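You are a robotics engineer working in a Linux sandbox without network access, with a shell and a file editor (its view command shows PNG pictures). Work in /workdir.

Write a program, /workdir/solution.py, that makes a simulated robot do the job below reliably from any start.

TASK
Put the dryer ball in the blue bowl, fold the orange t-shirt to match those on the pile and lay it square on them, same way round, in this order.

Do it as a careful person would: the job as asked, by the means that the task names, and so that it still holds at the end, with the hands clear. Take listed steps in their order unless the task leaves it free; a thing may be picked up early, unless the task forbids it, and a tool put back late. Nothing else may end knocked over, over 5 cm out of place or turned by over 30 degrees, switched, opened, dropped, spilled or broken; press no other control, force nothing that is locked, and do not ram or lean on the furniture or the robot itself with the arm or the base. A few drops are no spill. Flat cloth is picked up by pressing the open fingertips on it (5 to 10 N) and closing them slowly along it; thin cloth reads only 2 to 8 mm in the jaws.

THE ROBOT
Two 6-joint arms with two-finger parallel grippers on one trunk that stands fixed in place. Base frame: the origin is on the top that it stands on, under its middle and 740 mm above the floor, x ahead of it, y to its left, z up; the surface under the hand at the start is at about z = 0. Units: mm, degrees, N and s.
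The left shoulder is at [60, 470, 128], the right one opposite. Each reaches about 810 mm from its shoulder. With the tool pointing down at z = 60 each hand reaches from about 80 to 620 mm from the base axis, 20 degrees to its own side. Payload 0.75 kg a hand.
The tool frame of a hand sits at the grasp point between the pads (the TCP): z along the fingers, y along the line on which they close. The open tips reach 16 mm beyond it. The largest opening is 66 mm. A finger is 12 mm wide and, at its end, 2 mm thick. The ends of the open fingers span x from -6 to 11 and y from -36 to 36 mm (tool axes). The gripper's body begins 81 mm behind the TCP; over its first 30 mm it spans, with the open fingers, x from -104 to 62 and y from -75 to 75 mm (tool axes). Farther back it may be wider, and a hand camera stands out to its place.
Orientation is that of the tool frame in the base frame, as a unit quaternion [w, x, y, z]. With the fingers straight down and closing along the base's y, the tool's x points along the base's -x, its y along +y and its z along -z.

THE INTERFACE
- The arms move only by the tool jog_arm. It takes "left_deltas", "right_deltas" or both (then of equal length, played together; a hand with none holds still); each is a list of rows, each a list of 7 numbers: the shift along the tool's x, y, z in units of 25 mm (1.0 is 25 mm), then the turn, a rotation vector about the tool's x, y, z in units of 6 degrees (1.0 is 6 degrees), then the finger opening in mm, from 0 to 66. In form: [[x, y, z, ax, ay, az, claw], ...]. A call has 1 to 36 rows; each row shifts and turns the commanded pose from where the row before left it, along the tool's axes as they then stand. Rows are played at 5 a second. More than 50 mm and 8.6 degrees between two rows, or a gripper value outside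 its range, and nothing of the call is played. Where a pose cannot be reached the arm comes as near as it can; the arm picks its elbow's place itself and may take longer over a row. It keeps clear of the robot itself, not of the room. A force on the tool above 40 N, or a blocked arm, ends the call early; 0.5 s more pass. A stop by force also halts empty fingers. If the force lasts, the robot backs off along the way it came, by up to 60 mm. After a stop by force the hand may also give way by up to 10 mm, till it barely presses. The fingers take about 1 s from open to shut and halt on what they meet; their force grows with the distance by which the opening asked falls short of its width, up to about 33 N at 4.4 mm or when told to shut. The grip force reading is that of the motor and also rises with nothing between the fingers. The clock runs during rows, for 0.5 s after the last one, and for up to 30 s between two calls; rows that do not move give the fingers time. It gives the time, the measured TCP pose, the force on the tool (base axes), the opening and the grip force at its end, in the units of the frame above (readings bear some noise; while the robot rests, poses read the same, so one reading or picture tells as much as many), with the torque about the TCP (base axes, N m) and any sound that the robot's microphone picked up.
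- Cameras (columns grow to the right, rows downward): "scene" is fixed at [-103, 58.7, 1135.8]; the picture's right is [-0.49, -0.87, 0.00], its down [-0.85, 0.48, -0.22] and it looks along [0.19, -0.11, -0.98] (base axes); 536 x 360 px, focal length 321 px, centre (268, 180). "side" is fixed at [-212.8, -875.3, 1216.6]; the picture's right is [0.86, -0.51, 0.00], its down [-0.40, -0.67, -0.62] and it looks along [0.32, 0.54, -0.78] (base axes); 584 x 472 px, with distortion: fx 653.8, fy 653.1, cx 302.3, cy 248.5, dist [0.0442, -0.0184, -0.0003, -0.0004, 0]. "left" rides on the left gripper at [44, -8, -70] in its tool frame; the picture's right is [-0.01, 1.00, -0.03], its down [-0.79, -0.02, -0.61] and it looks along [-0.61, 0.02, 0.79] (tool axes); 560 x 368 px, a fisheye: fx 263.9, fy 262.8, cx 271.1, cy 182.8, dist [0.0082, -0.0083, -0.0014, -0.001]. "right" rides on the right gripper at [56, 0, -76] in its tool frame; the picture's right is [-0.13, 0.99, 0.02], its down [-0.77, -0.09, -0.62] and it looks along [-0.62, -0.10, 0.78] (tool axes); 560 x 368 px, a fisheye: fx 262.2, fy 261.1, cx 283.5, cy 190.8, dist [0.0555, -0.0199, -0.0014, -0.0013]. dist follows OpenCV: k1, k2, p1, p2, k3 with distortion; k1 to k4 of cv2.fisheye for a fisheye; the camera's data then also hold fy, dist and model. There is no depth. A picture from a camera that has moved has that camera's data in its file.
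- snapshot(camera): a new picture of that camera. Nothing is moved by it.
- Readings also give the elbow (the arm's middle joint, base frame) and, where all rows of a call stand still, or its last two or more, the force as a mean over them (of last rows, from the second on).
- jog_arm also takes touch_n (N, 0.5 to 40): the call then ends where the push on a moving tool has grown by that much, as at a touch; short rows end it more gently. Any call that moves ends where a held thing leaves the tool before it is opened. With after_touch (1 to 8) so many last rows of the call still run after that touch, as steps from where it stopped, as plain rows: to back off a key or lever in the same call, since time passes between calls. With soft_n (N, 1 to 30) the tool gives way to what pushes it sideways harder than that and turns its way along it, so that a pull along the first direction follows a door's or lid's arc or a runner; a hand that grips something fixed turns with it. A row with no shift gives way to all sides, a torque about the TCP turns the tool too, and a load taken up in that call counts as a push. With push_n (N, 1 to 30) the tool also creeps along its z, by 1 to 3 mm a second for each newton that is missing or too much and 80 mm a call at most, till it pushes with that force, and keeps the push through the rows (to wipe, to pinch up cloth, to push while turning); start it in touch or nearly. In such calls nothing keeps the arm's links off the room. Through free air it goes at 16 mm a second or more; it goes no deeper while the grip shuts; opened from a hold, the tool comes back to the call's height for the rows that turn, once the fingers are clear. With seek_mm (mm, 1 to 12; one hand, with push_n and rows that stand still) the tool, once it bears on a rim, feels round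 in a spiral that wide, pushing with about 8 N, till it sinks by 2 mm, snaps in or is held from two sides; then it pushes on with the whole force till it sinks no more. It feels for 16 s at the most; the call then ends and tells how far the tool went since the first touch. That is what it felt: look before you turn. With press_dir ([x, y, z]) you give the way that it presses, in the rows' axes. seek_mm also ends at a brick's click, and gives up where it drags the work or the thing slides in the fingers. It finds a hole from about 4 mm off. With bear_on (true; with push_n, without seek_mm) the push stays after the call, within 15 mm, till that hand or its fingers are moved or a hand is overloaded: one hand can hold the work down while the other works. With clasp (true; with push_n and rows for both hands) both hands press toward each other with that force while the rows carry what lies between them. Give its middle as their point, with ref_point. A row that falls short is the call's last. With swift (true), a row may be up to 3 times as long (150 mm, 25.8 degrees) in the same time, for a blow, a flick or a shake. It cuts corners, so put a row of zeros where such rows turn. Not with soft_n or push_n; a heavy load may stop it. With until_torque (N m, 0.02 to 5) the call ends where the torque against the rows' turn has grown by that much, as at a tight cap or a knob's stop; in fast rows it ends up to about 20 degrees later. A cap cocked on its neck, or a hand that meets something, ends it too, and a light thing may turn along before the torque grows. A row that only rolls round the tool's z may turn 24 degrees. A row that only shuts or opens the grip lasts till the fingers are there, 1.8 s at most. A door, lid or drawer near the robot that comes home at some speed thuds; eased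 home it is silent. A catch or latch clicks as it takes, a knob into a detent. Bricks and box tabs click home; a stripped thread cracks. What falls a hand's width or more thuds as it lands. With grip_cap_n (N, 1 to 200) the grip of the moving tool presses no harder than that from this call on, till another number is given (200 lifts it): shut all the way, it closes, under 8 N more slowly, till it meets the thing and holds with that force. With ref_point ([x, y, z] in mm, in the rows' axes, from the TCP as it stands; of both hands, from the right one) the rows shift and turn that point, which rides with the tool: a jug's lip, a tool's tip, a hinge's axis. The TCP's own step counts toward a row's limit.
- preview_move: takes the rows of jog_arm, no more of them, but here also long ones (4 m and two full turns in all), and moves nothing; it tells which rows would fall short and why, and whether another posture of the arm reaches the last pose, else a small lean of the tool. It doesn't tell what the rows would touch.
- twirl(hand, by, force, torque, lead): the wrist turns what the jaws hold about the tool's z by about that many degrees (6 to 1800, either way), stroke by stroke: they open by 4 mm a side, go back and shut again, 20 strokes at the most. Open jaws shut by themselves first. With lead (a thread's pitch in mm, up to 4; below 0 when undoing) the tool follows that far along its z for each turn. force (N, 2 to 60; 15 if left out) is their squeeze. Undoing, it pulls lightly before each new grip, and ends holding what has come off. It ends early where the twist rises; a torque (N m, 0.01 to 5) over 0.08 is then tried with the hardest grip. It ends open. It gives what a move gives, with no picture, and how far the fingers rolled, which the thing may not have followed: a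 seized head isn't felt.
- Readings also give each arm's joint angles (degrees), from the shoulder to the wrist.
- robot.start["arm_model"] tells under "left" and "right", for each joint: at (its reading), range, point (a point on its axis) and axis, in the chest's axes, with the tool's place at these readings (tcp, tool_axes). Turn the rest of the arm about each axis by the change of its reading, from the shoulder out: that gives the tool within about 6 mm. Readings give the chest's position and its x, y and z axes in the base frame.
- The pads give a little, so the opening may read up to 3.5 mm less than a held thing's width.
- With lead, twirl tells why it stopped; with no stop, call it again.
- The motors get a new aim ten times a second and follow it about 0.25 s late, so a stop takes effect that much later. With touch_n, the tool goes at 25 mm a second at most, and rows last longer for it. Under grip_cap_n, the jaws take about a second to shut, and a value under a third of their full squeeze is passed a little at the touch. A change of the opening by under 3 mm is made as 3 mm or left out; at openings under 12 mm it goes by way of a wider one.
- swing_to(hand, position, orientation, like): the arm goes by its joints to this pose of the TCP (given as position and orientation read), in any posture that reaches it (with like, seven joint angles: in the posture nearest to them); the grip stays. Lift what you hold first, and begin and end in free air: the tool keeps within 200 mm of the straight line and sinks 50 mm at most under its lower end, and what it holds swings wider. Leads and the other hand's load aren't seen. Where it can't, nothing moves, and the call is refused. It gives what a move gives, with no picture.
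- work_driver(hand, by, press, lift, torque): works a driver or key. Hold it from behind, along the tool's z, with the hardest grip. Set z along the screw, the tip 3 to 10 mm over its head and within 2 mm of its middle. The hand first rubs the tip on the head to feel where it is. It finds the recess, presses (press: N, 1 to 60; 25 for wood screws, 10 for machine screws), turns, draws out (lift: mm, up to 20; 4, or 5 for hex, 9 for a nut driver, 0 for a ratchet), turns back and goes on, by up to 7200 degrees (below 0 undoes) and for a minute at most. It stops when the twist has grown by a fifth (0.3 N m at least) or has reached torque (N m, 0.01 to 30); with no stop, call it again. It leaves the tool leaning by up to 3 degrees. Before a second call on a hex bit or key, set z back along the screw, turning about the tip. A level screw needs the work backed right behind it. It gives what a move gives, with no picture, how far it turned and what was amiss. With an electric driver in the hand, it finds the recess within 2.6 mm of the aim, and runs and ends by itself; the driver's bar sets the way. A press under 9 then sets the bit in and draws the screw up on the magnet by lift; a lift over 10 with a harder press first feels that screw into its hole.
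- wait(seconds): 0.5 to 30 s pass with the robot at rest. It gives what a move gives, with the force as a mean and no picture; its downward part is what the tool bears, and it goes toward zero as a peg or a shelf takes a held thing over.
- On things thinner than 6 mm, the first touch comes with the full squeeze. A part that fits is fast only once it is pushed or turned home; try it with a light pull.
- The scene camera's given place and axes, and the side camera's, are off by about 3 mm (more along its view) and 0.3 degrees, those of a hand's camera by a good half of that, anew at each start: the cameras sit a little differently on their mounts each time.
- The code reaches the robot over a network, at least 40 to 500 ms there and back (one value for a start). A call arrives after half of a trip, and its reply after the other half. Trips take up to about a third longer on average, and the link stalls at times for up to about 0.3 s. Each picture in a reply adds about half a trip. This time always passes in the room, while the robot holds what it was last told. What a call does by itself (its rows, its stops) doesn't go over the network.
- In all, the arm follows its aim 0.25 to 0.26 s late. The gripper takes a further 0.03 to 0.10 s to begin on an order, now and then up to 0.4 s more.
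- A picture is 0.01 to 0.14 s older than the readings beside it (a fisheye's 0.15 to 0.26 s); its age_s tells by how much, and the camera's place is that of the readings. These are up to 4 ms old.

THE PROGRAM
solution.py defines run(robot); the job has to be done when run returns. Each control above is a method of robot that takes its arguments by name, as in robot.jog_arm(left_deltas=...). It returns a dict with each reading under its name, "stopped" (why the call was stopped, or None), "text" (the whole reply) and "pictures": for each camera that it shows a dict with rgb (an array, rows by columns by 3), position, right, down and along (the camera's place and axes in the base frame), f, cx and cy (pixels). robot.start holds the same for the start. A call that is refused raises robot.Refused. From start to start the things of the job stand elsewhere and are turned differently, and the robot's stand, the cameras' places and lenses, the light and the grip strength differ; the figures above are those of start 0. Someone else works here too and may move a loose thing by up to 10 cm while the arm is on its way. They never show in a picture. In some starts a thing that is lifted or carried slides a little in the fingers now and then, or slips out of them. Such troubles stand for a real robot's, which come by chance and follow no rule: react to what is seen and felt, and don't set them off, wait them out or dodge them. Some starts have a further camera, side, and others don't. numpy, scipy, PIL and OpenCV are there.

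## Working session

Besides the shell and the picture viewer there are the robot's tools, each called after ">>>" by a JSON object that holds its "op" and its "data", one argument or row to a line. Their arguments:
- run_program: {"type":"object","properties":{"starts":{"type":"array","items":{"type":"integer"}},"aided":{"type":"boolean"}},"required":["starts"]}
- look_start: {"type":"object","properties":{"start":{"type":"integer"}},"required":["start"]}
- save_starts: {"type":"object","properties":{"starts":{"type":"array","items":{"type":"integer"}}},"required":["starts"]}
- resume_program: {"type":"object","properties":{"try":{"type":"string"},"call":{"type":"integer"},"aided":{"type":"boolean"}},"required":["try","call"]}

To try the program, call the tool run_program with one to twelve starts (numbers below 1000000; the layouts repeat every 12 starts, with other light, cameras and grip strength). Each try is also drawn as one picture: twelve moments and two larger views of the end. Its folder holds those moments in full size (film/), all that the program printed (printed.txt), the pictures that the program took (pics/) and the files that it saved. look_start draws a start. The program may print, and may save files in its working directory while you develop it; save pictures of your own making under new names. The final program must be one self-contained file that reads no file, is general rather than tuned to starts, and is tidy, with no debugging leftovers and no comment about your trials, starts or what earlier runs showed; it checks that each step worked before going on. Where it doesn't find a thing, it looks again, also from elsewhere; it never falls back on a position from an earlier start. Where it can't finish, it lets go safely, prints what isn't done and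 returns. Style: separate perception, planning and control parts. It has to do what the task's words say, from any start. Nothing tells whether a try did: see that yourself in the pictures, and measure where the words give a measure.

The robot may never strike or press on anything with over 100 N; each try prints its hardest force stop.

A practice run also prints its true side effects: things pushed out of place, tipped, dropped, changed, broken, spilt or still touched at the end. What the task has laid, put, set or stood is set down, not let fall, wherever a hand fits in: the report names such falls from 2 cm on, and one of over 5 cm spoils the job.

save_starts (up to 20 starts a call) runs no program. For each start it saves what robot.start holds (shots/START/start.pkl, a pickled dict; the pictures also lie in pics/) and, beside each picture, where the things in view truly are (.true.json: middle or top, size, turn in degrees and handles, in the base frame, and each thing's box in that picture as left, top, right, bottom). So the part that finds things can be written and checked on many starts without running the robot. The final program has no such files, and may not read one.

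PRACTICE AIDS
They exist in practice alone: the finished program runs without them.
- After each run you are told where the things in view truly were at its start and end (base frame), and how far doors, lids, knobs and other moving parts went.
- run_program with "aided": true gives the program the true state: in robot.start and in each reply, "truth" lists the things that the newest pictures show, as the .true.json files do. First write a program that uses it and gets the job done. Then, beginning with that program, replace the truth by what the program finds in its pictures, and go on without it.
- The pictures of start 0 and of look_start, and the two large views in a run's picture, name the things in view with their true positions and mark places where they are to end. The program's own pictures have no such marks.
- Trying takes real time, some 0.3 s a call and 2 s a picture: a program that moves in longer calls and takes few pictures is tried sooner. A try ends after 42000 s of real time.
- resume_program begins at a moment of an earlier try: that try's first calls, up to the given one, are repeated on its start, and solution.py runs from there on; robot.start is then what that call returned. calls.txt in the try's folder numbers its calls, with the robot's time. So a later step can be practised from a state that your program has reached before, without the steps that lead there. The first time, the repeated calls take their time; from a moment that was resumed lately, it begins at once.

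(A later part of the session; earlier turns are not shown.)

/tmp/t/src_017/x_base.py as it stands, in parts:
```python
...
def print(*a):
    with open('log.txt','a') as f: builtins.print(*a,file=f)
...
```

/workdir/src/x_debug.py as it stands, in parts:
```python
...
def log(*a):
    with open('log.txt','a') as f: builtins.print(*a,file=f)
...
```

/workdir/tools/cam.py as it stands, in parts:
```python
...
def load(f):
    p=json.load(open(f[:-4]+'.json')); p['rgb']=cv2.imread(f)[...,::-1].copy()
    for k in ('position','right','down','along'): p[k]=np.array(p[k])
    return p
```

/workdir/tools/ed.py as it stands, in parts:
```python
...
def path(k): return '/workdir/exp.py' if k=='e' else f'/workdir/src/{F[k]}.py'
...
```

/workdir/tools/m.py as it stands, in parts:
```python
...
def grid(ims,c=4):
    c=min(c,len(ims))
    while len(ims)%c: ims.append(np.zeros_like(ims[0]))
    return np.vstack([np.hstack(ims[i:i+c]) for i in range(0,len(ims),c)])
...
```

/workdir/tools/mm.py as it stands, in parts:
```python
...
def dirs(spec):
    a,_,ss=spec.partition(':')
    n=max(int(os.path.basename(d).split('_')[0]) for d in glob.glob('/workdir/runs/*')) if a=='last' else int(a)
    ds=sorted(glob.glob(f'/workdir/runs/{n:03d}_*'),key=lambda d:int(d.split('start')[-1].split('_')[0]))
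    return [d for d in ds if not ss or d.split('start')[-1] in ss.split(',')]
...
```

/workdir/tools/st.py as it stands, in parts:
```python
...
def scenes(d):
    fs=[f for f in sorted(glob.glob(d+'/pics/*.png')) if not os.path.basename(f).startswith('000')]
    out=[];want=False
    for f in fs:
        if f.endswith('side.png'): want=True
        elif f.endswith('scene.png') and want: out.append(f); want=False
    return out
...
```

```bash
cd /workdir && cat tools/st.py tools/sd.py tools/ed.py tools/lg; cat /tmp/t/pl.py; ls /tmp/t/src_017; grep -n -A22 "^def spreading" /tmp/t/src_017/3_planning.py; grep -n -A40 "^def end_grips\|^def drawing_in\|^def half_fold" /tmp/t/src_017/3_planning.py | head -90
```

```text
"""st.py run[:starts] [slice] [mm/px] [cols] [y0,y1]: top views; one scene picture after each side picture (i.e. after each handling)"""
from mm import *
def scenes(d):
    fs=[f for f in sorted(glob.glob(d+'/pics/*.png')) if not os.path.basename(f).startswith('000')]
    out=[];want=False
    for f in fs:
        if f.endswith('side.png'): want=True
        elif f.endswith('scene.png') and want: out.append(f); want=False
    return out
if __name__=='__main__':
    sl=sys.argv[2] if len(sys.argv)>2 else ':'; k=float(sys.argv[3]) if len(sys.argv)>3 else 2.8
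    y0,y1=eval(sys.argv[5]) if len(sys.argv)>5 else (-310,480)
    rows=[]
    for d in dirs(sys.argv[1]):
        fs=eval(f'scenes(d)[{sl}]'); r=[top(load(f),0,-40,520,y0,y1,k,False) for f in fs]
        for t,f in zip(r,fs): cv2.putText(t,d.split('start')[-1]+':'+os.path.basename(f)[:3],(2,12),0,0.45,(0,0,255),1)
        if r: rows.append(r)
    n=max(map(len,rows)); c=int(sys.argv[4]) if len(sys.argv)>4 else n
    cv2.imwrite('/workdir/v/a.png',grid(sum([r+[r[0]*0]*(n-len(r)) for r in rows],[]),c))
"""sd.py run[:starts] indices [size] [cols]: side-camera pictures cropped round the shirt"""
from mm import *
from scipy import ndimage
def crop(f,W,half=75):
    im=cv2.imread(f); i=im.astype(int); m=(i[...,2]-i[...,0]>60)&(i[...,2]>i[...,1]+25); m[:,:120]=0; m=ndimage.binary_opening(m,iterations=2)
    p=load(f); g=np.zeros(m.shape,np.uint8); q=np.array([(x,y,z) for x in(0,480) for y in(-300,480) for z in(0,300)],float)
    cv2.fillConvexPoly(g,cv2.convexHull(np.int32(project(p,q))),1); m&=g>0
    l,n=ndimage.label(m); c=np.argwhere(l==1+np.argmax(np.bincount(l.ravel())[1:])).mean(0) if n else np.array(m.shape)/2
    return cv2.resize(cv2.getRectSubPix(im,(2*half,2*half),(c[1],c[0])),(W,W),interpolation=cv2.INTER_CUBIC)
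if __name__=='__main__':
    W=int(sys.argv[3]) if len(sys.argv)>3 else 270; ims=[]
    for d in dirs(sys.argv[1]):
        fs=sorted(glob.glob(d+'/pics/*side.png'))
        for i in sys.argv[2].split(','):
            if not -len(fs)<=int(i)<len(fs): ims.append(np.zeros((W,W,3),np.uint8)); continue
            f=fs[int(i)]; t=crop(f,W,int(sys.argv[5]) if len(sys.argv)>5 else 75); cv2.putText(t,d.split('start')[-1]+':'+os.path.basename(f)[:3],(2,12),0,0.45,(0,0,255),1); ims.append(t)
    cv2.imwrite('/workdir/v/a.png',grid(ims,int(sys.argv[4]) if len(sys.argv)>4 else 6))
import os
F={'g':'1_geometry','q':'2_perception','p':'3_planning','c':'4_control','t':'5_task','x':'x_debug'}
def path(k): return '/workdir/exp.py' if k=='e' else f'/workdir/src/{F[k]}.py'
def sub(k,a,b,c=1):
    p=path(k); s=open(p).read(); assert a in s,(p,a); open(p,'w').write(s.replace(a,b,c))
def between(k,a,b,new):
    p=path(k); s=open(p).read(); i=s.index(a); j=s.index(b,i+1) if b else len(s); open(p,'w').write(s[:i]+new+s[j:])
#!/bin/sh
# lg run_start [tail lines]
grep -v '^  File\|^    \|Traceback\|cal \|/park' /workdir/runs/$1/log.txt | tail -n ${2:-20} | cut -c1-${3:-180}
import sys; sys.path[:0]=['/workdir','/workdir/tools']
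from crop import *
from fake import Fake
import solution as S, time, pickle
S.log=lambda *a:0
EDGE=[(480,-2.5),(452,-6),(468,2),(462,5),(470,-2.5),(468,0),(472,-3.5),(490,-1),(456,-2.5),(458,1),(460,.5),(462,1)]
class Sh:
    def __init__(s,F,poly):
        m=np.zeros(S.GRID.shape[:2],np.uint8); cv2.fillPoly(m,[np.int32((F.to_world(poly)-S.GRID_ORIGIN)/2)[:,::-1]],1); s.mask=m>0; s.outline=S.outline_of(s.mask)
FULL=np.r_[S.SHIRT_SHAPE,S.SHIRT_SHAPE[::-1]*[1,-1]]; rect=lambda a,b,w:np.array([(a,w),(b,w),(b,-w),(a,-w)],float)
ALL=[]
for k in range(12):
    T=truth(k)
    room=S.Room(S.Frame((EDGE[k][0],0),EDGE[k][1]),S.Round(np.array(T['enamel bowl']['centre'][:2]),60),S.Box(S.Frame(T['folded t-shirt']['centre'],T['folded t-shirt']['yaw']-90),214,177))
    rig=S.Rig(Fake(k,[])); rig.park(); out=[]
    def go(name,H):
        try:
            g=H.grips
            rig.travel({h:x[0] for h,x in g.items()}); L=lambda:[int(np.degrees(np.arccos(min(1,-rig.arms[h].command[1].as_matrix()[2,2])))) for h in S.HANDS]; a=L()
            if 0: a+=[int(np.degrees((rig.arms[h].command[1]*g[h][0].turn.inv()).magnitude())) for h in S.HANDS]+[int(x[0].opening) for x in g.values()]
            rig.move(g)
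            for h in g:
                r=[S.Posture(h,*c[0]).roll for c in rig._legs(h,g[h][-1:]+H.paths[h])]
                if np.abs(np.diff(r)).max()>170: out.append(f'WRAP {h} {np.int_(r)}')
            rig.move(H.paths)
            out.append(f'{name}{a}{L()}'.replace(' ','')); rig.let_go(g); rig.park()
        except S.Setback as e: out.append(f'{name} FAIL {e}')
    pl=room.folding_place()
    sh=Sh(S.Frame((400,0),180),rect(0,290,157)); go('s2',S.spreading(sh,S.fit_body(sh.outline),room))
    sh=Sh(pl,FULL)
    for h in S.HANDS: go('f',S.side_fold(sh,pl,h,182,room))
    sh=Sh(pl,rect(0,415,92)); H=S.drawing_in(sh,S.box_around(sh.mask,0)); P=S.half_fold(H.grips,S.Frame(pl.point(320,0),pl.angle)); go('h',H._replace(paths={h:H.paths[h]+P[h] for h in P}))
    sh=Sh(pl,rect(95,320,92)); parcel=S.box_around(sh.mask,0); R=rig.arms['right'].command_for
    S.log=lambda *a:out.append(np.round(a[1:])); d=S.slide_needed(room.pile,parcel,R); S.log=lambda *a:0; pile=S.slid(room.pile,d)
    for p,a in ((room.pile,d),(pile,-d)):
        if d: w=S.sliding(p,a); rig.travel({'left':w[0]}); rig.move({'left':w}); rig.park()
    go('t',S.stacking(sh,parcel,pile,S.reach_beyond(pile,parcel.length,R)))
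    print(k,pl,pile.frame,*out)
1_geometry.py
2_perception.py
3_planning.py
4_control.py
5_task.py
x_base.py
x_debug.py
x_exp.py
160:def spreading(shirt, body, room):
161-    """Lift the shirt by its hem, let it down beyond the table's edge and draw it in over that."""
162-    frame, place, spots = body.frame, room.folding_place(), []
163-    near_hem = frame.to_local(shirt.outline.points)[:, 0] < 80
164-    for side in (1, -1):
165-        corner = farthest(shirt.outline, side * frame.across - frame.along, near_hem)
166-        spots.append(corner + 11 * frame.along - 17 * side * frame.across)
167-    half, brink = np.linalg.norm(spots[0] - spots[1]) / 2, -room.overhang(place.origin)
168-    grips, paths = {}, {}
169-    for hand, spot in share_out(spots, spots).items():
170-        grips[hand] = Grip(spot, standing_turn(hand, spot, frame.angle, 10), 34.0)
171-        inward = place.angle - 90 * SIDE[hand]
172-        paths[hand] = [Waypoint(at_height(spot + 60 * frame.along, 200))]
173-        paths[hand] += [Waypoint(place.point(along, half * SIDE[hand], z), tool(inward, 10, inward))
174-                        for along, z in ((brink - 90, 470), (brink + 30, 455), (brink + 30, 250),
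175-                                         (brink - 40, 95), (90, 55), (22, 30), (14, 10))]
176-    return Handling(grips, paths, np.zeros(2))
177-
178-
179-def edge_grip(hand, edge, outward, depth, beyond, least_lean=0):
180-    """One finger stays on the cloth, depth inside an edge; the other sweeps the edge up to it."""
181-    held = edge[:2] - depth * outward
182-    turn = standing_turn(hand, held + outward * (depth + beyond) / 2, bearing(outward), least_lean)
224:def end_grips(shirt, box, depth, leans):
225-    """Grips near both corners of the end of a box from which its frame points away."""
226-    along, across = box.frame.to_local(shirt.outline.points).T
227-    grips = {}
228-    for hand, lean in zip(HANDS, leans):
229-        side = SIDE[hand] * np.sign(box.frame.across[1])
230-        out = (side * across[np.abs(along + box.length / 2 - depth - 10) < 10]).max() - 19
231-        end = along[np.abs(side * across - out) < 7].min()
232-        grips[hand] = edge_grip(hand, box.frame.point(end, side * out), -box.frame.along, depth, 10, lean)
233-    return grips
234-
235-
236:def drawing_in(shirt, strip):
237-    """Lift the strip's hem so high that its collar comes in from beyond the table's edge."""
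238-    grips = end_grips(shirt, strip, 22, (30, 30))
239-    return Handling(grips, {hand: [Waypoint(at_height(grip.spot + grip.slide, 205), speed=130)]
240-                            for hand, grip in grips.items()}, None)
241-
242-
243:def half_fold(grips, collar, total, length, rise=0.75):
244-    """Lay the held hem over, toward a frame at the collar, leaving a parcel of a given length."""
245-    paths = {}
246-    for hand, grip in grips.items():
247-        across = collar.to_local(grip.spot + grip.slide)[1]
248-        paths[hand] = arch(collar.point(22 - total, across, 4),
249-                           collar.point(total - 2 * length - 33, across, 28),
250-                           rise, grip.turn, swung(35, collar.angle + 180) * grip.turn)
251-    return paths
252-
253-
254-def dragging(edge, outward, distance, z=0.0):
255-    """Draw the parcel outward by one hand at the middle of an edge."""
256-    hand = nearest_hand(edge)
257-    grip = edge_grip(hand, edge, outward, 20, 12)
258-    start = grip.spot + grip.slide
259-    turn = swung(25, bearing(-outward)) * grip.turn
260-    return Handling({hand: grip}, {hand: [Waypoint(at_height(start + distance * outward, z + 12), turn,
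261-                                                   speed=70)]}, outward)
262-
263-
264-def stacking(shirt, parcel, pile, depth=36, over=15):
265-    """Lift the parcel, which lies face down, by its collar end and lay it face up on the pile."""
266-    grips, paths = end_grips(shirt, parcel, depth, (14, 40)), {}
267-    for hand, grip in grips.items():
268-        along, across = parcel.frame.to_local(grip.spot + grip.slide)
269-        hang = parcel.length / 2 - along
270-        fold = Frame(pile.frame.point(parcel.length / 2, -across), pile.frame.angle)
271-        turn = Rotation.from_euler("z", wrapped(fold.angle - parcel.frame.angle - 180), degrees=True)
272-        turn *= grip.turn
273-        high = PILE_TOP + hang + 35
274-        paths[hand] = [Waypoint(parcel.frame.point(along + share * hang, across, z), speed=140)
275-                       for share, z in ((0.2, 0.55 * hang), (0.7, hang), (0.7, high))]
276-        paths[hand].append(Waypoint(fold.point(over, 0, high), turn, speed=140))
277-        tilt = np.interp(reach(hand, fold.point(-hang, 0)), (140, 290), (0, 40))
278-        for back, up in ((0, 1.1), (0.06, 0.95), (0.35, 0.78), (0.68, 0.5), (0.92, 0.22), (1, 0.1)):
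279-            tip = fold.point(over - back * hang, 0, PILE_TOP + 4 + up * hang)
280-            paths[hand].append(Waypoint(tip, swung(tilt * back, fold.angle) * turn,
281-                                        speed=110 if back else 20))
282-        paths[hand].append(Waypoint(fold.point(-hang, 0, PILE_TOP + 16), speed=50))
283-    return Handling(grips, paths, -pile.frame.along)
```

```bash
cd /workdir/tools && rm -f ../v/a.png; python st.py 017 1:5 2.6 8 -300,300; python -c "
import cv2;print(cv2.imread('/workdir/v/a.png').shape)"
```

```text
(1296, 1848, 3)
```

View /workdir/v/a.png

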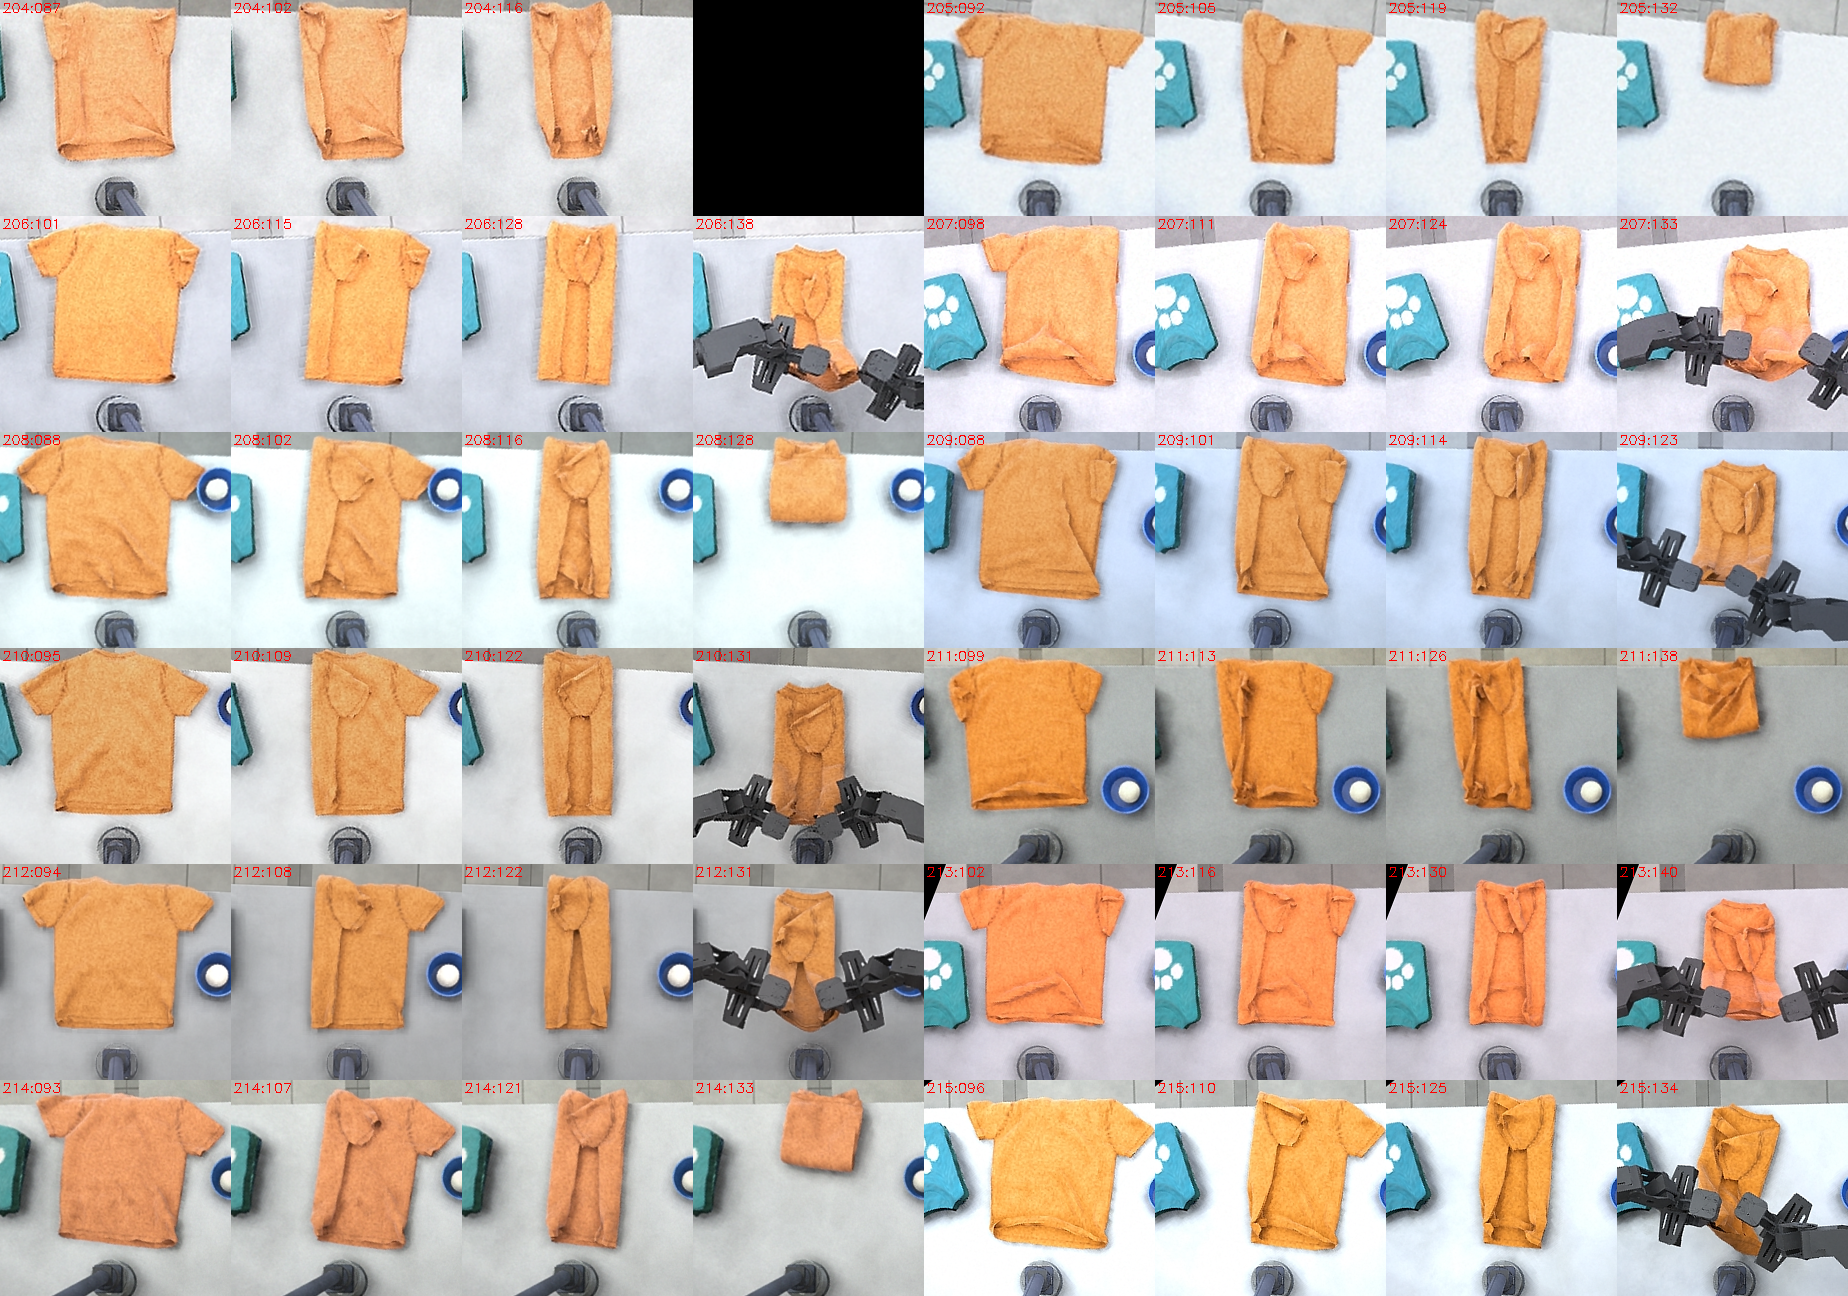

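```bash
cd /workdir/tools && rm -f ../v/a.png; python st.py 028 0:5 2.9 10 -300,300; python -c "
import cv2;print(cv2.imread('/workdir/v/a.png').shape)"
```

```text
(1164, 2070, 3)
```

View /workdir/v/a.png

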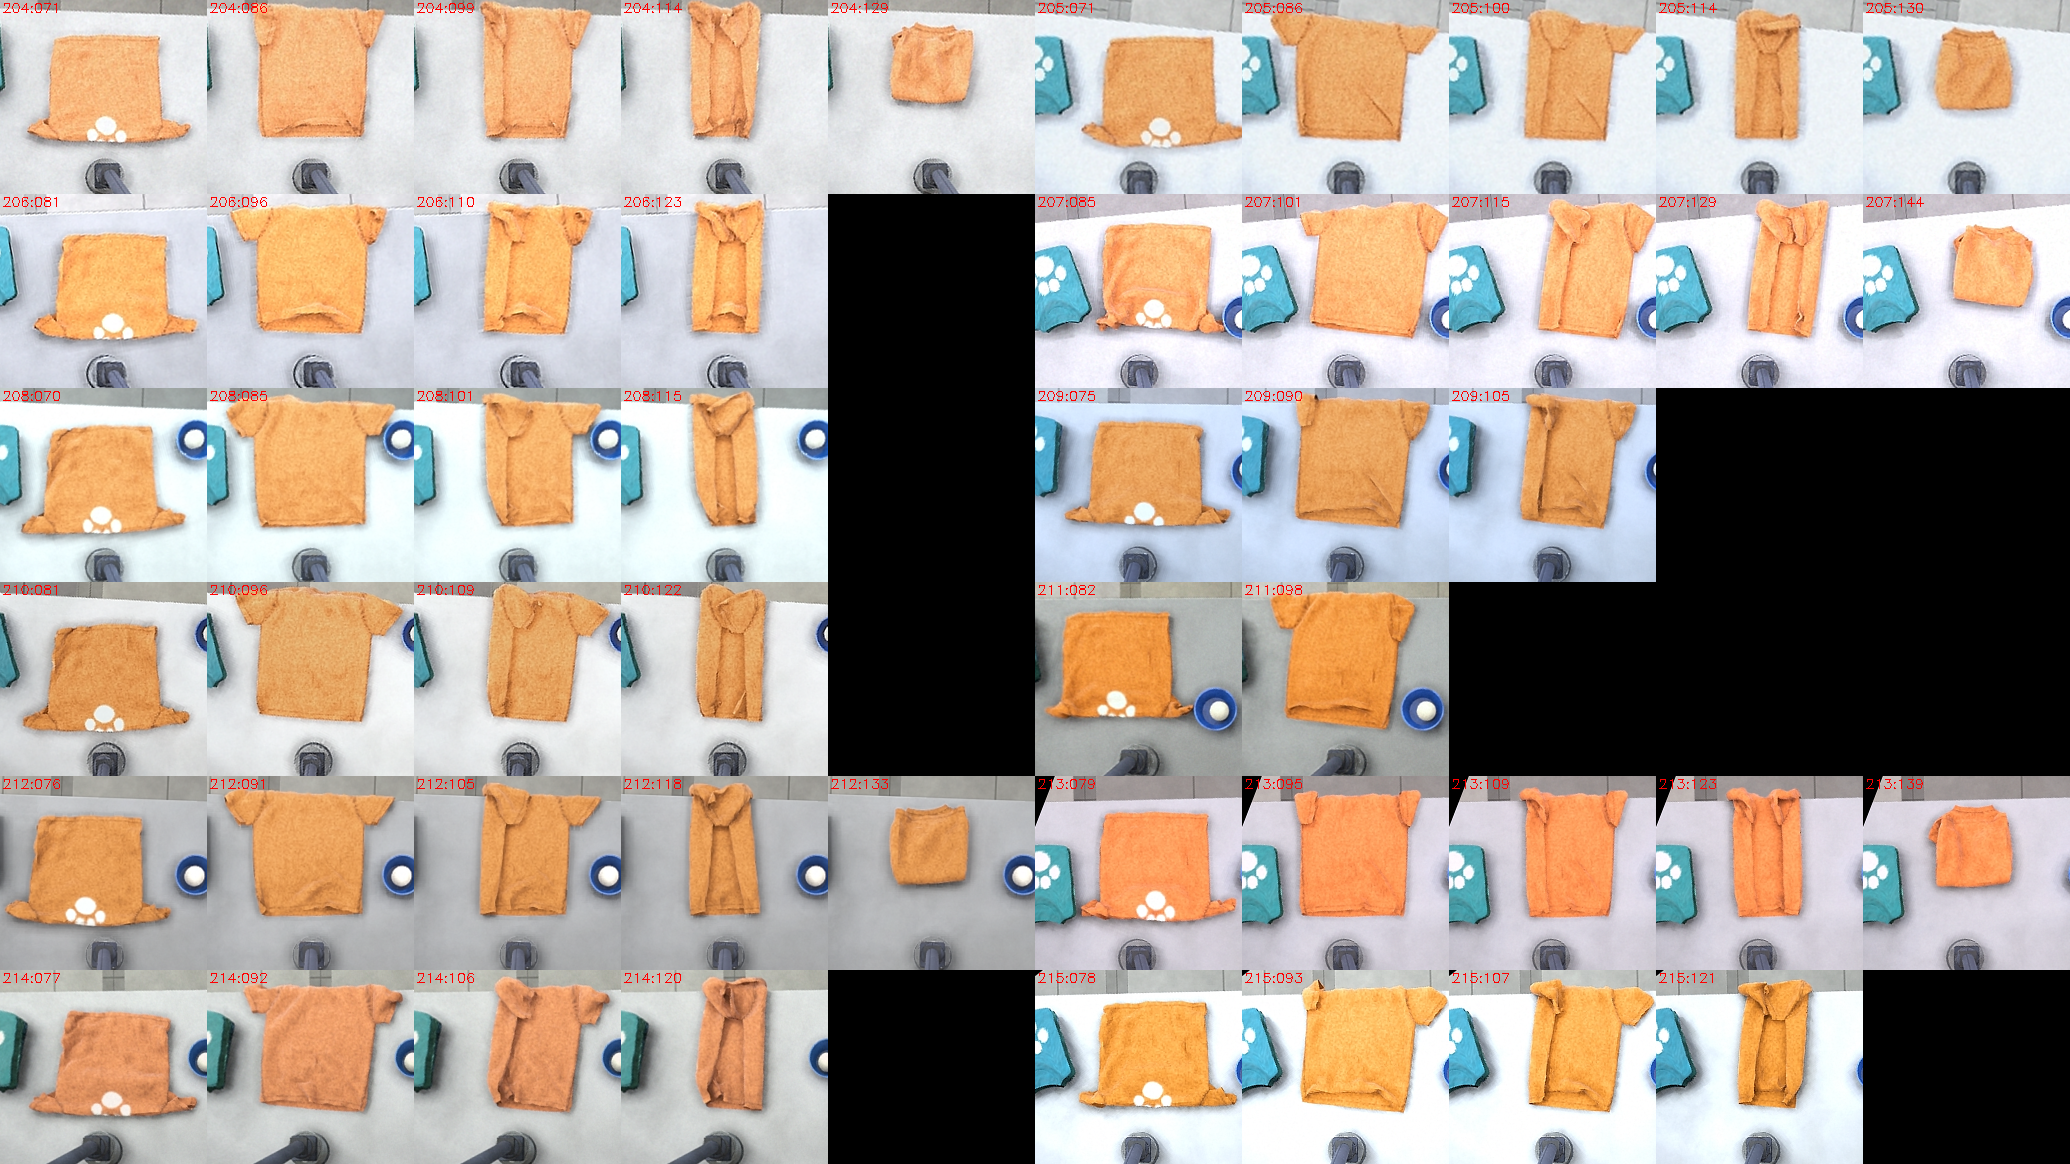

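```bash
cd /workdir/tools && rm -f ../v/a.png; cat > /tmp/t/v9.py <<'E'
import sys; sys.path.insert(0,'/workdir/tools')
from mm import *
ims=[]
for s in (48,60):
    fs=sorted(glob.glob(f'/workdir/runs/009_start{s}/pics/*scene.png'))[-5:]
    ims+=[top(load(f),0,-40,520,-330,330,2.0,False) for f in fs]
cv2.imwrite('/workdir/v/a.png',grid(ims,5))
E
python /tmp/t/v9.py
```

```text
(no output)
```

View /workdir/v/a.png

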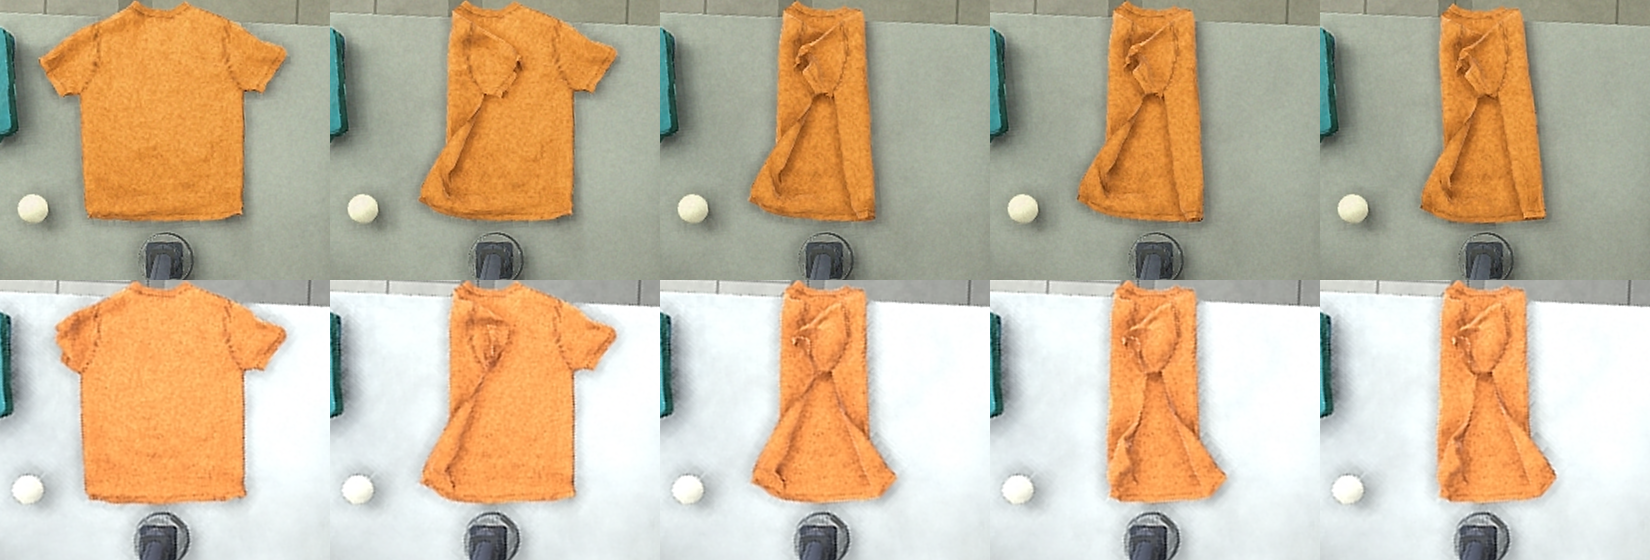

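```bash
cd /workdir; for s in 209 211; do tools/lg 028_start$s 9 200; echo; done; grep -h "F(" runs/028_start2*/log.txt | grep Body | cut -c1-150
```

```text
[81 159s/789] lay/let_go l[445 5 24] e[-1 -1 2] F[ 3 -6 3] w24.3 L18 | r[161 42 17] e[ 1 -1 -1] F[0 1 2] w24.1 L32
[82 160s/799] lay/let_go l[437 7 48] e[ -1 3 -15] F[-1 1 -4] w24.3 L17 | r[159 27 46] e[ -1 -2 -11] F[ 2 8 -3] w24.1 L31
   truth 84 [[110, -139, 6], [138, 50, 5], [481, 3, 7], [451, -207, 19]] neck [487.0, -41.0, -71.0] open 0.67 top 43.0 box [[106, -148], [458, -241], [493, 59], [133, 82]]
[85 170s/807] handle/take l[ 140 -145 40] e[0 3 0] F[ 0 16 2] w30.3 L32 | r[ 456 -229 45] e[2 0 5] F[1 0 2] w33.1 L1
[88 172s/814] pinch/press l[ 141 -157 10] e[ 1 -6 21] F[-1 -2 14] w30.6 L33 | r[ 455 -228 3] e[2 1 8] F[0 0 8] w33.0 L1
[89 174s/828] take/pinch l[ 143 -155 9] e[ -2 -18 20] F[ 0 2 12] w15.3 L33 | r[ 457 -222 3] e[ 3 -10 8] F[-7 -5 9] w16.5 L1
   !! ["left hand out of reach, approached as far as the arm can: row 2 (row 2: the arm would meet the robot's body; short by 4.0 mm and 0.0 degrees)"]
<run_path>.Setback: a move was cut short (out of reach)


Body(frame=F([108.9  28.6],-7.0), width=np.float64(308.6848642942725), match=np.float64(0.9184039653208205)) [395.8 229.9] [  -1.3 -186.2]
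[79 150s/747] handle/take l[455 205 47] e[ 2 -1 7] F[ 2 -1 3] w34.3 L1 | r[141 171 41] e[-3 -1 1] F[ 0 -18 1] w35.3 L39
[82 152s/755] pinch/press l[453 206 2] e[2 0 8] F[ 2 -1 3] w34.3 L1 | r[147 178 5] e[ 0 4 18] F[ -1 -13 12] w35.4 L40
[83 153s/761] pinch/press l[454 206 -1] e[ 2 -1 10] F[2 0 6] w34.3 L1
[84 154s/770] pinch/press l[455 205 -1] e[ 4 -2 14] F[-3 2 12] w34.2 L2
[85 155s/783] take/pinch l[454 201 -1] e[ 5 12 14] F[-8 5 12] w25.0 L2 | r[149 179 5] e[-6 22 18] F[-2 12 11] w27.8 L40
   !! ["right hand out of reach, approached as far as the arm can: row 1 (row 1: the arm would meet the robot's body; short by 4.0 mm and 0.0 degrees)"]
<run_path>.Setback: a move was cut short (out of reach)


Body(frame=F([123.  -3.],0.0), width=np.float64(311.9426984925992), match=np.float64(0.9097666637663598)) [388.8 173.3] [  -2.  -209.8]
Body(frame=F([118.1  -6.8],-2.0), width=np.float64(307.8669486655216), match=np.float64(0.8913381702000384)) [365.8 235.6] [  -2.  -246.7]
Body(frame=F([119.5   3.7],-2.0), width=np.float64(314.4374109693549), match=np.float64(0.889953255635175)) [373.8 241. ] [  -1.4 -208.3]
Body(frame=F([118.2 -50.1],-7.0), width=np.float64(314.73382103189886), match=np.float64(0.9001918846353469)) [394.2 222.4] [  -1.2 -203. ]
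Body(frame=F([119.6  -1.9],2.0), width=np.float64(317.63197867429824), match=np.float64(0.9085909439537226)) [381.6 233.7] [  -1.8 -250.7]
Body(frame=F([128.1  -5.3],-5.0), width=np.float64(311.5227897981829), match=np.float64(0.937782344768339)) [371.3 177.8] [  -0.9 -207.4]
Body(frame=F([125.   3.],-4.0), width=np.float64(318.97058635153434), match=np.float64(0.907214826873905)) [379.6 239.1] [  -1.8 -246.8]
Body(frame=F([108.9  28.6],-7.0), width=np.float64(308.6848642942725), match=np.float64(0.9184039653208205)) [395.8 229.9] [  -1.3 -186.2]
Body(frame=F([115.8   4.8],1.0), width=np.float64(312.72852469949555), match=np.float64(0.8672829578991057)) [370.6 238.1] [  -1.4 -251.1]
Body(frame=F([113.3 -20.8],0.0), width=np.float64(307.46658946320997), match=np.float64(0.9174370445222789)) [365.7 169.7] [  -0.8 -195.8]
Body(frame=F([118.6  -4.3],-5.0), width=np.float64(313.5922326933422), match=np.float64(0.9101356522689592)) [372.3 225.3] [  -1.5 -233.1]
Body(frame=F([122.2 -19.7],-6.0), width=np.float64(311.33480541254534), match=np.float64(0.9352469876137673)) [368.3 176.1] [  -1.2 -239.5]
```

```bash
cd /workdir/tools && rm -f ../v/a.png; cat > /tmp/t/hem.py <<'E'
import sys; sys.path[:0]=['/workdir/tools','/workdir']
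from st import *
import pickle,re
from scipy.spatial.transform import Rotation
ims=[]
for run in sys.argv[1:]:
  for d in dirs(run):
    fs=scenes(d)
    if len(fs)<4: continue
    txt=[]
    for l in open(d+'/log.txt'):
        m=re.match(r'\[(\d+) .*take/pinch',l)
        if m:
            st=pickle.load(open(f'{d}/st/{m[1]}.pkl','rb'))
            for h,s in (('right',1),('left',-1)):
                tip,turn=st[h][0]
                if tip[0]<190 and s*tip[1]>80:
                    f=turn.apply([0,0,1.]); txt.append(f"{np.degrees(np.arctan2(s*f[1],f[0])):.0f}/{np.degrees(np.arccos(-f[2])):.0f}")
    t=top(load(fs[3]),0,60,260,-150,150,1.0,False); cv2.putText(t,d.split('/')[-1][:3]+'/'+d.split('start')[-1]+' '+' '.join(txt),(2,195),0,0.5,(255,0,0),1); ims.append(t)
cv2.imwrite('/workdir/v/a.png',grid(ims,6))
E
python /tmp/t/hem.py 017 028
```

```text
(no output)
```

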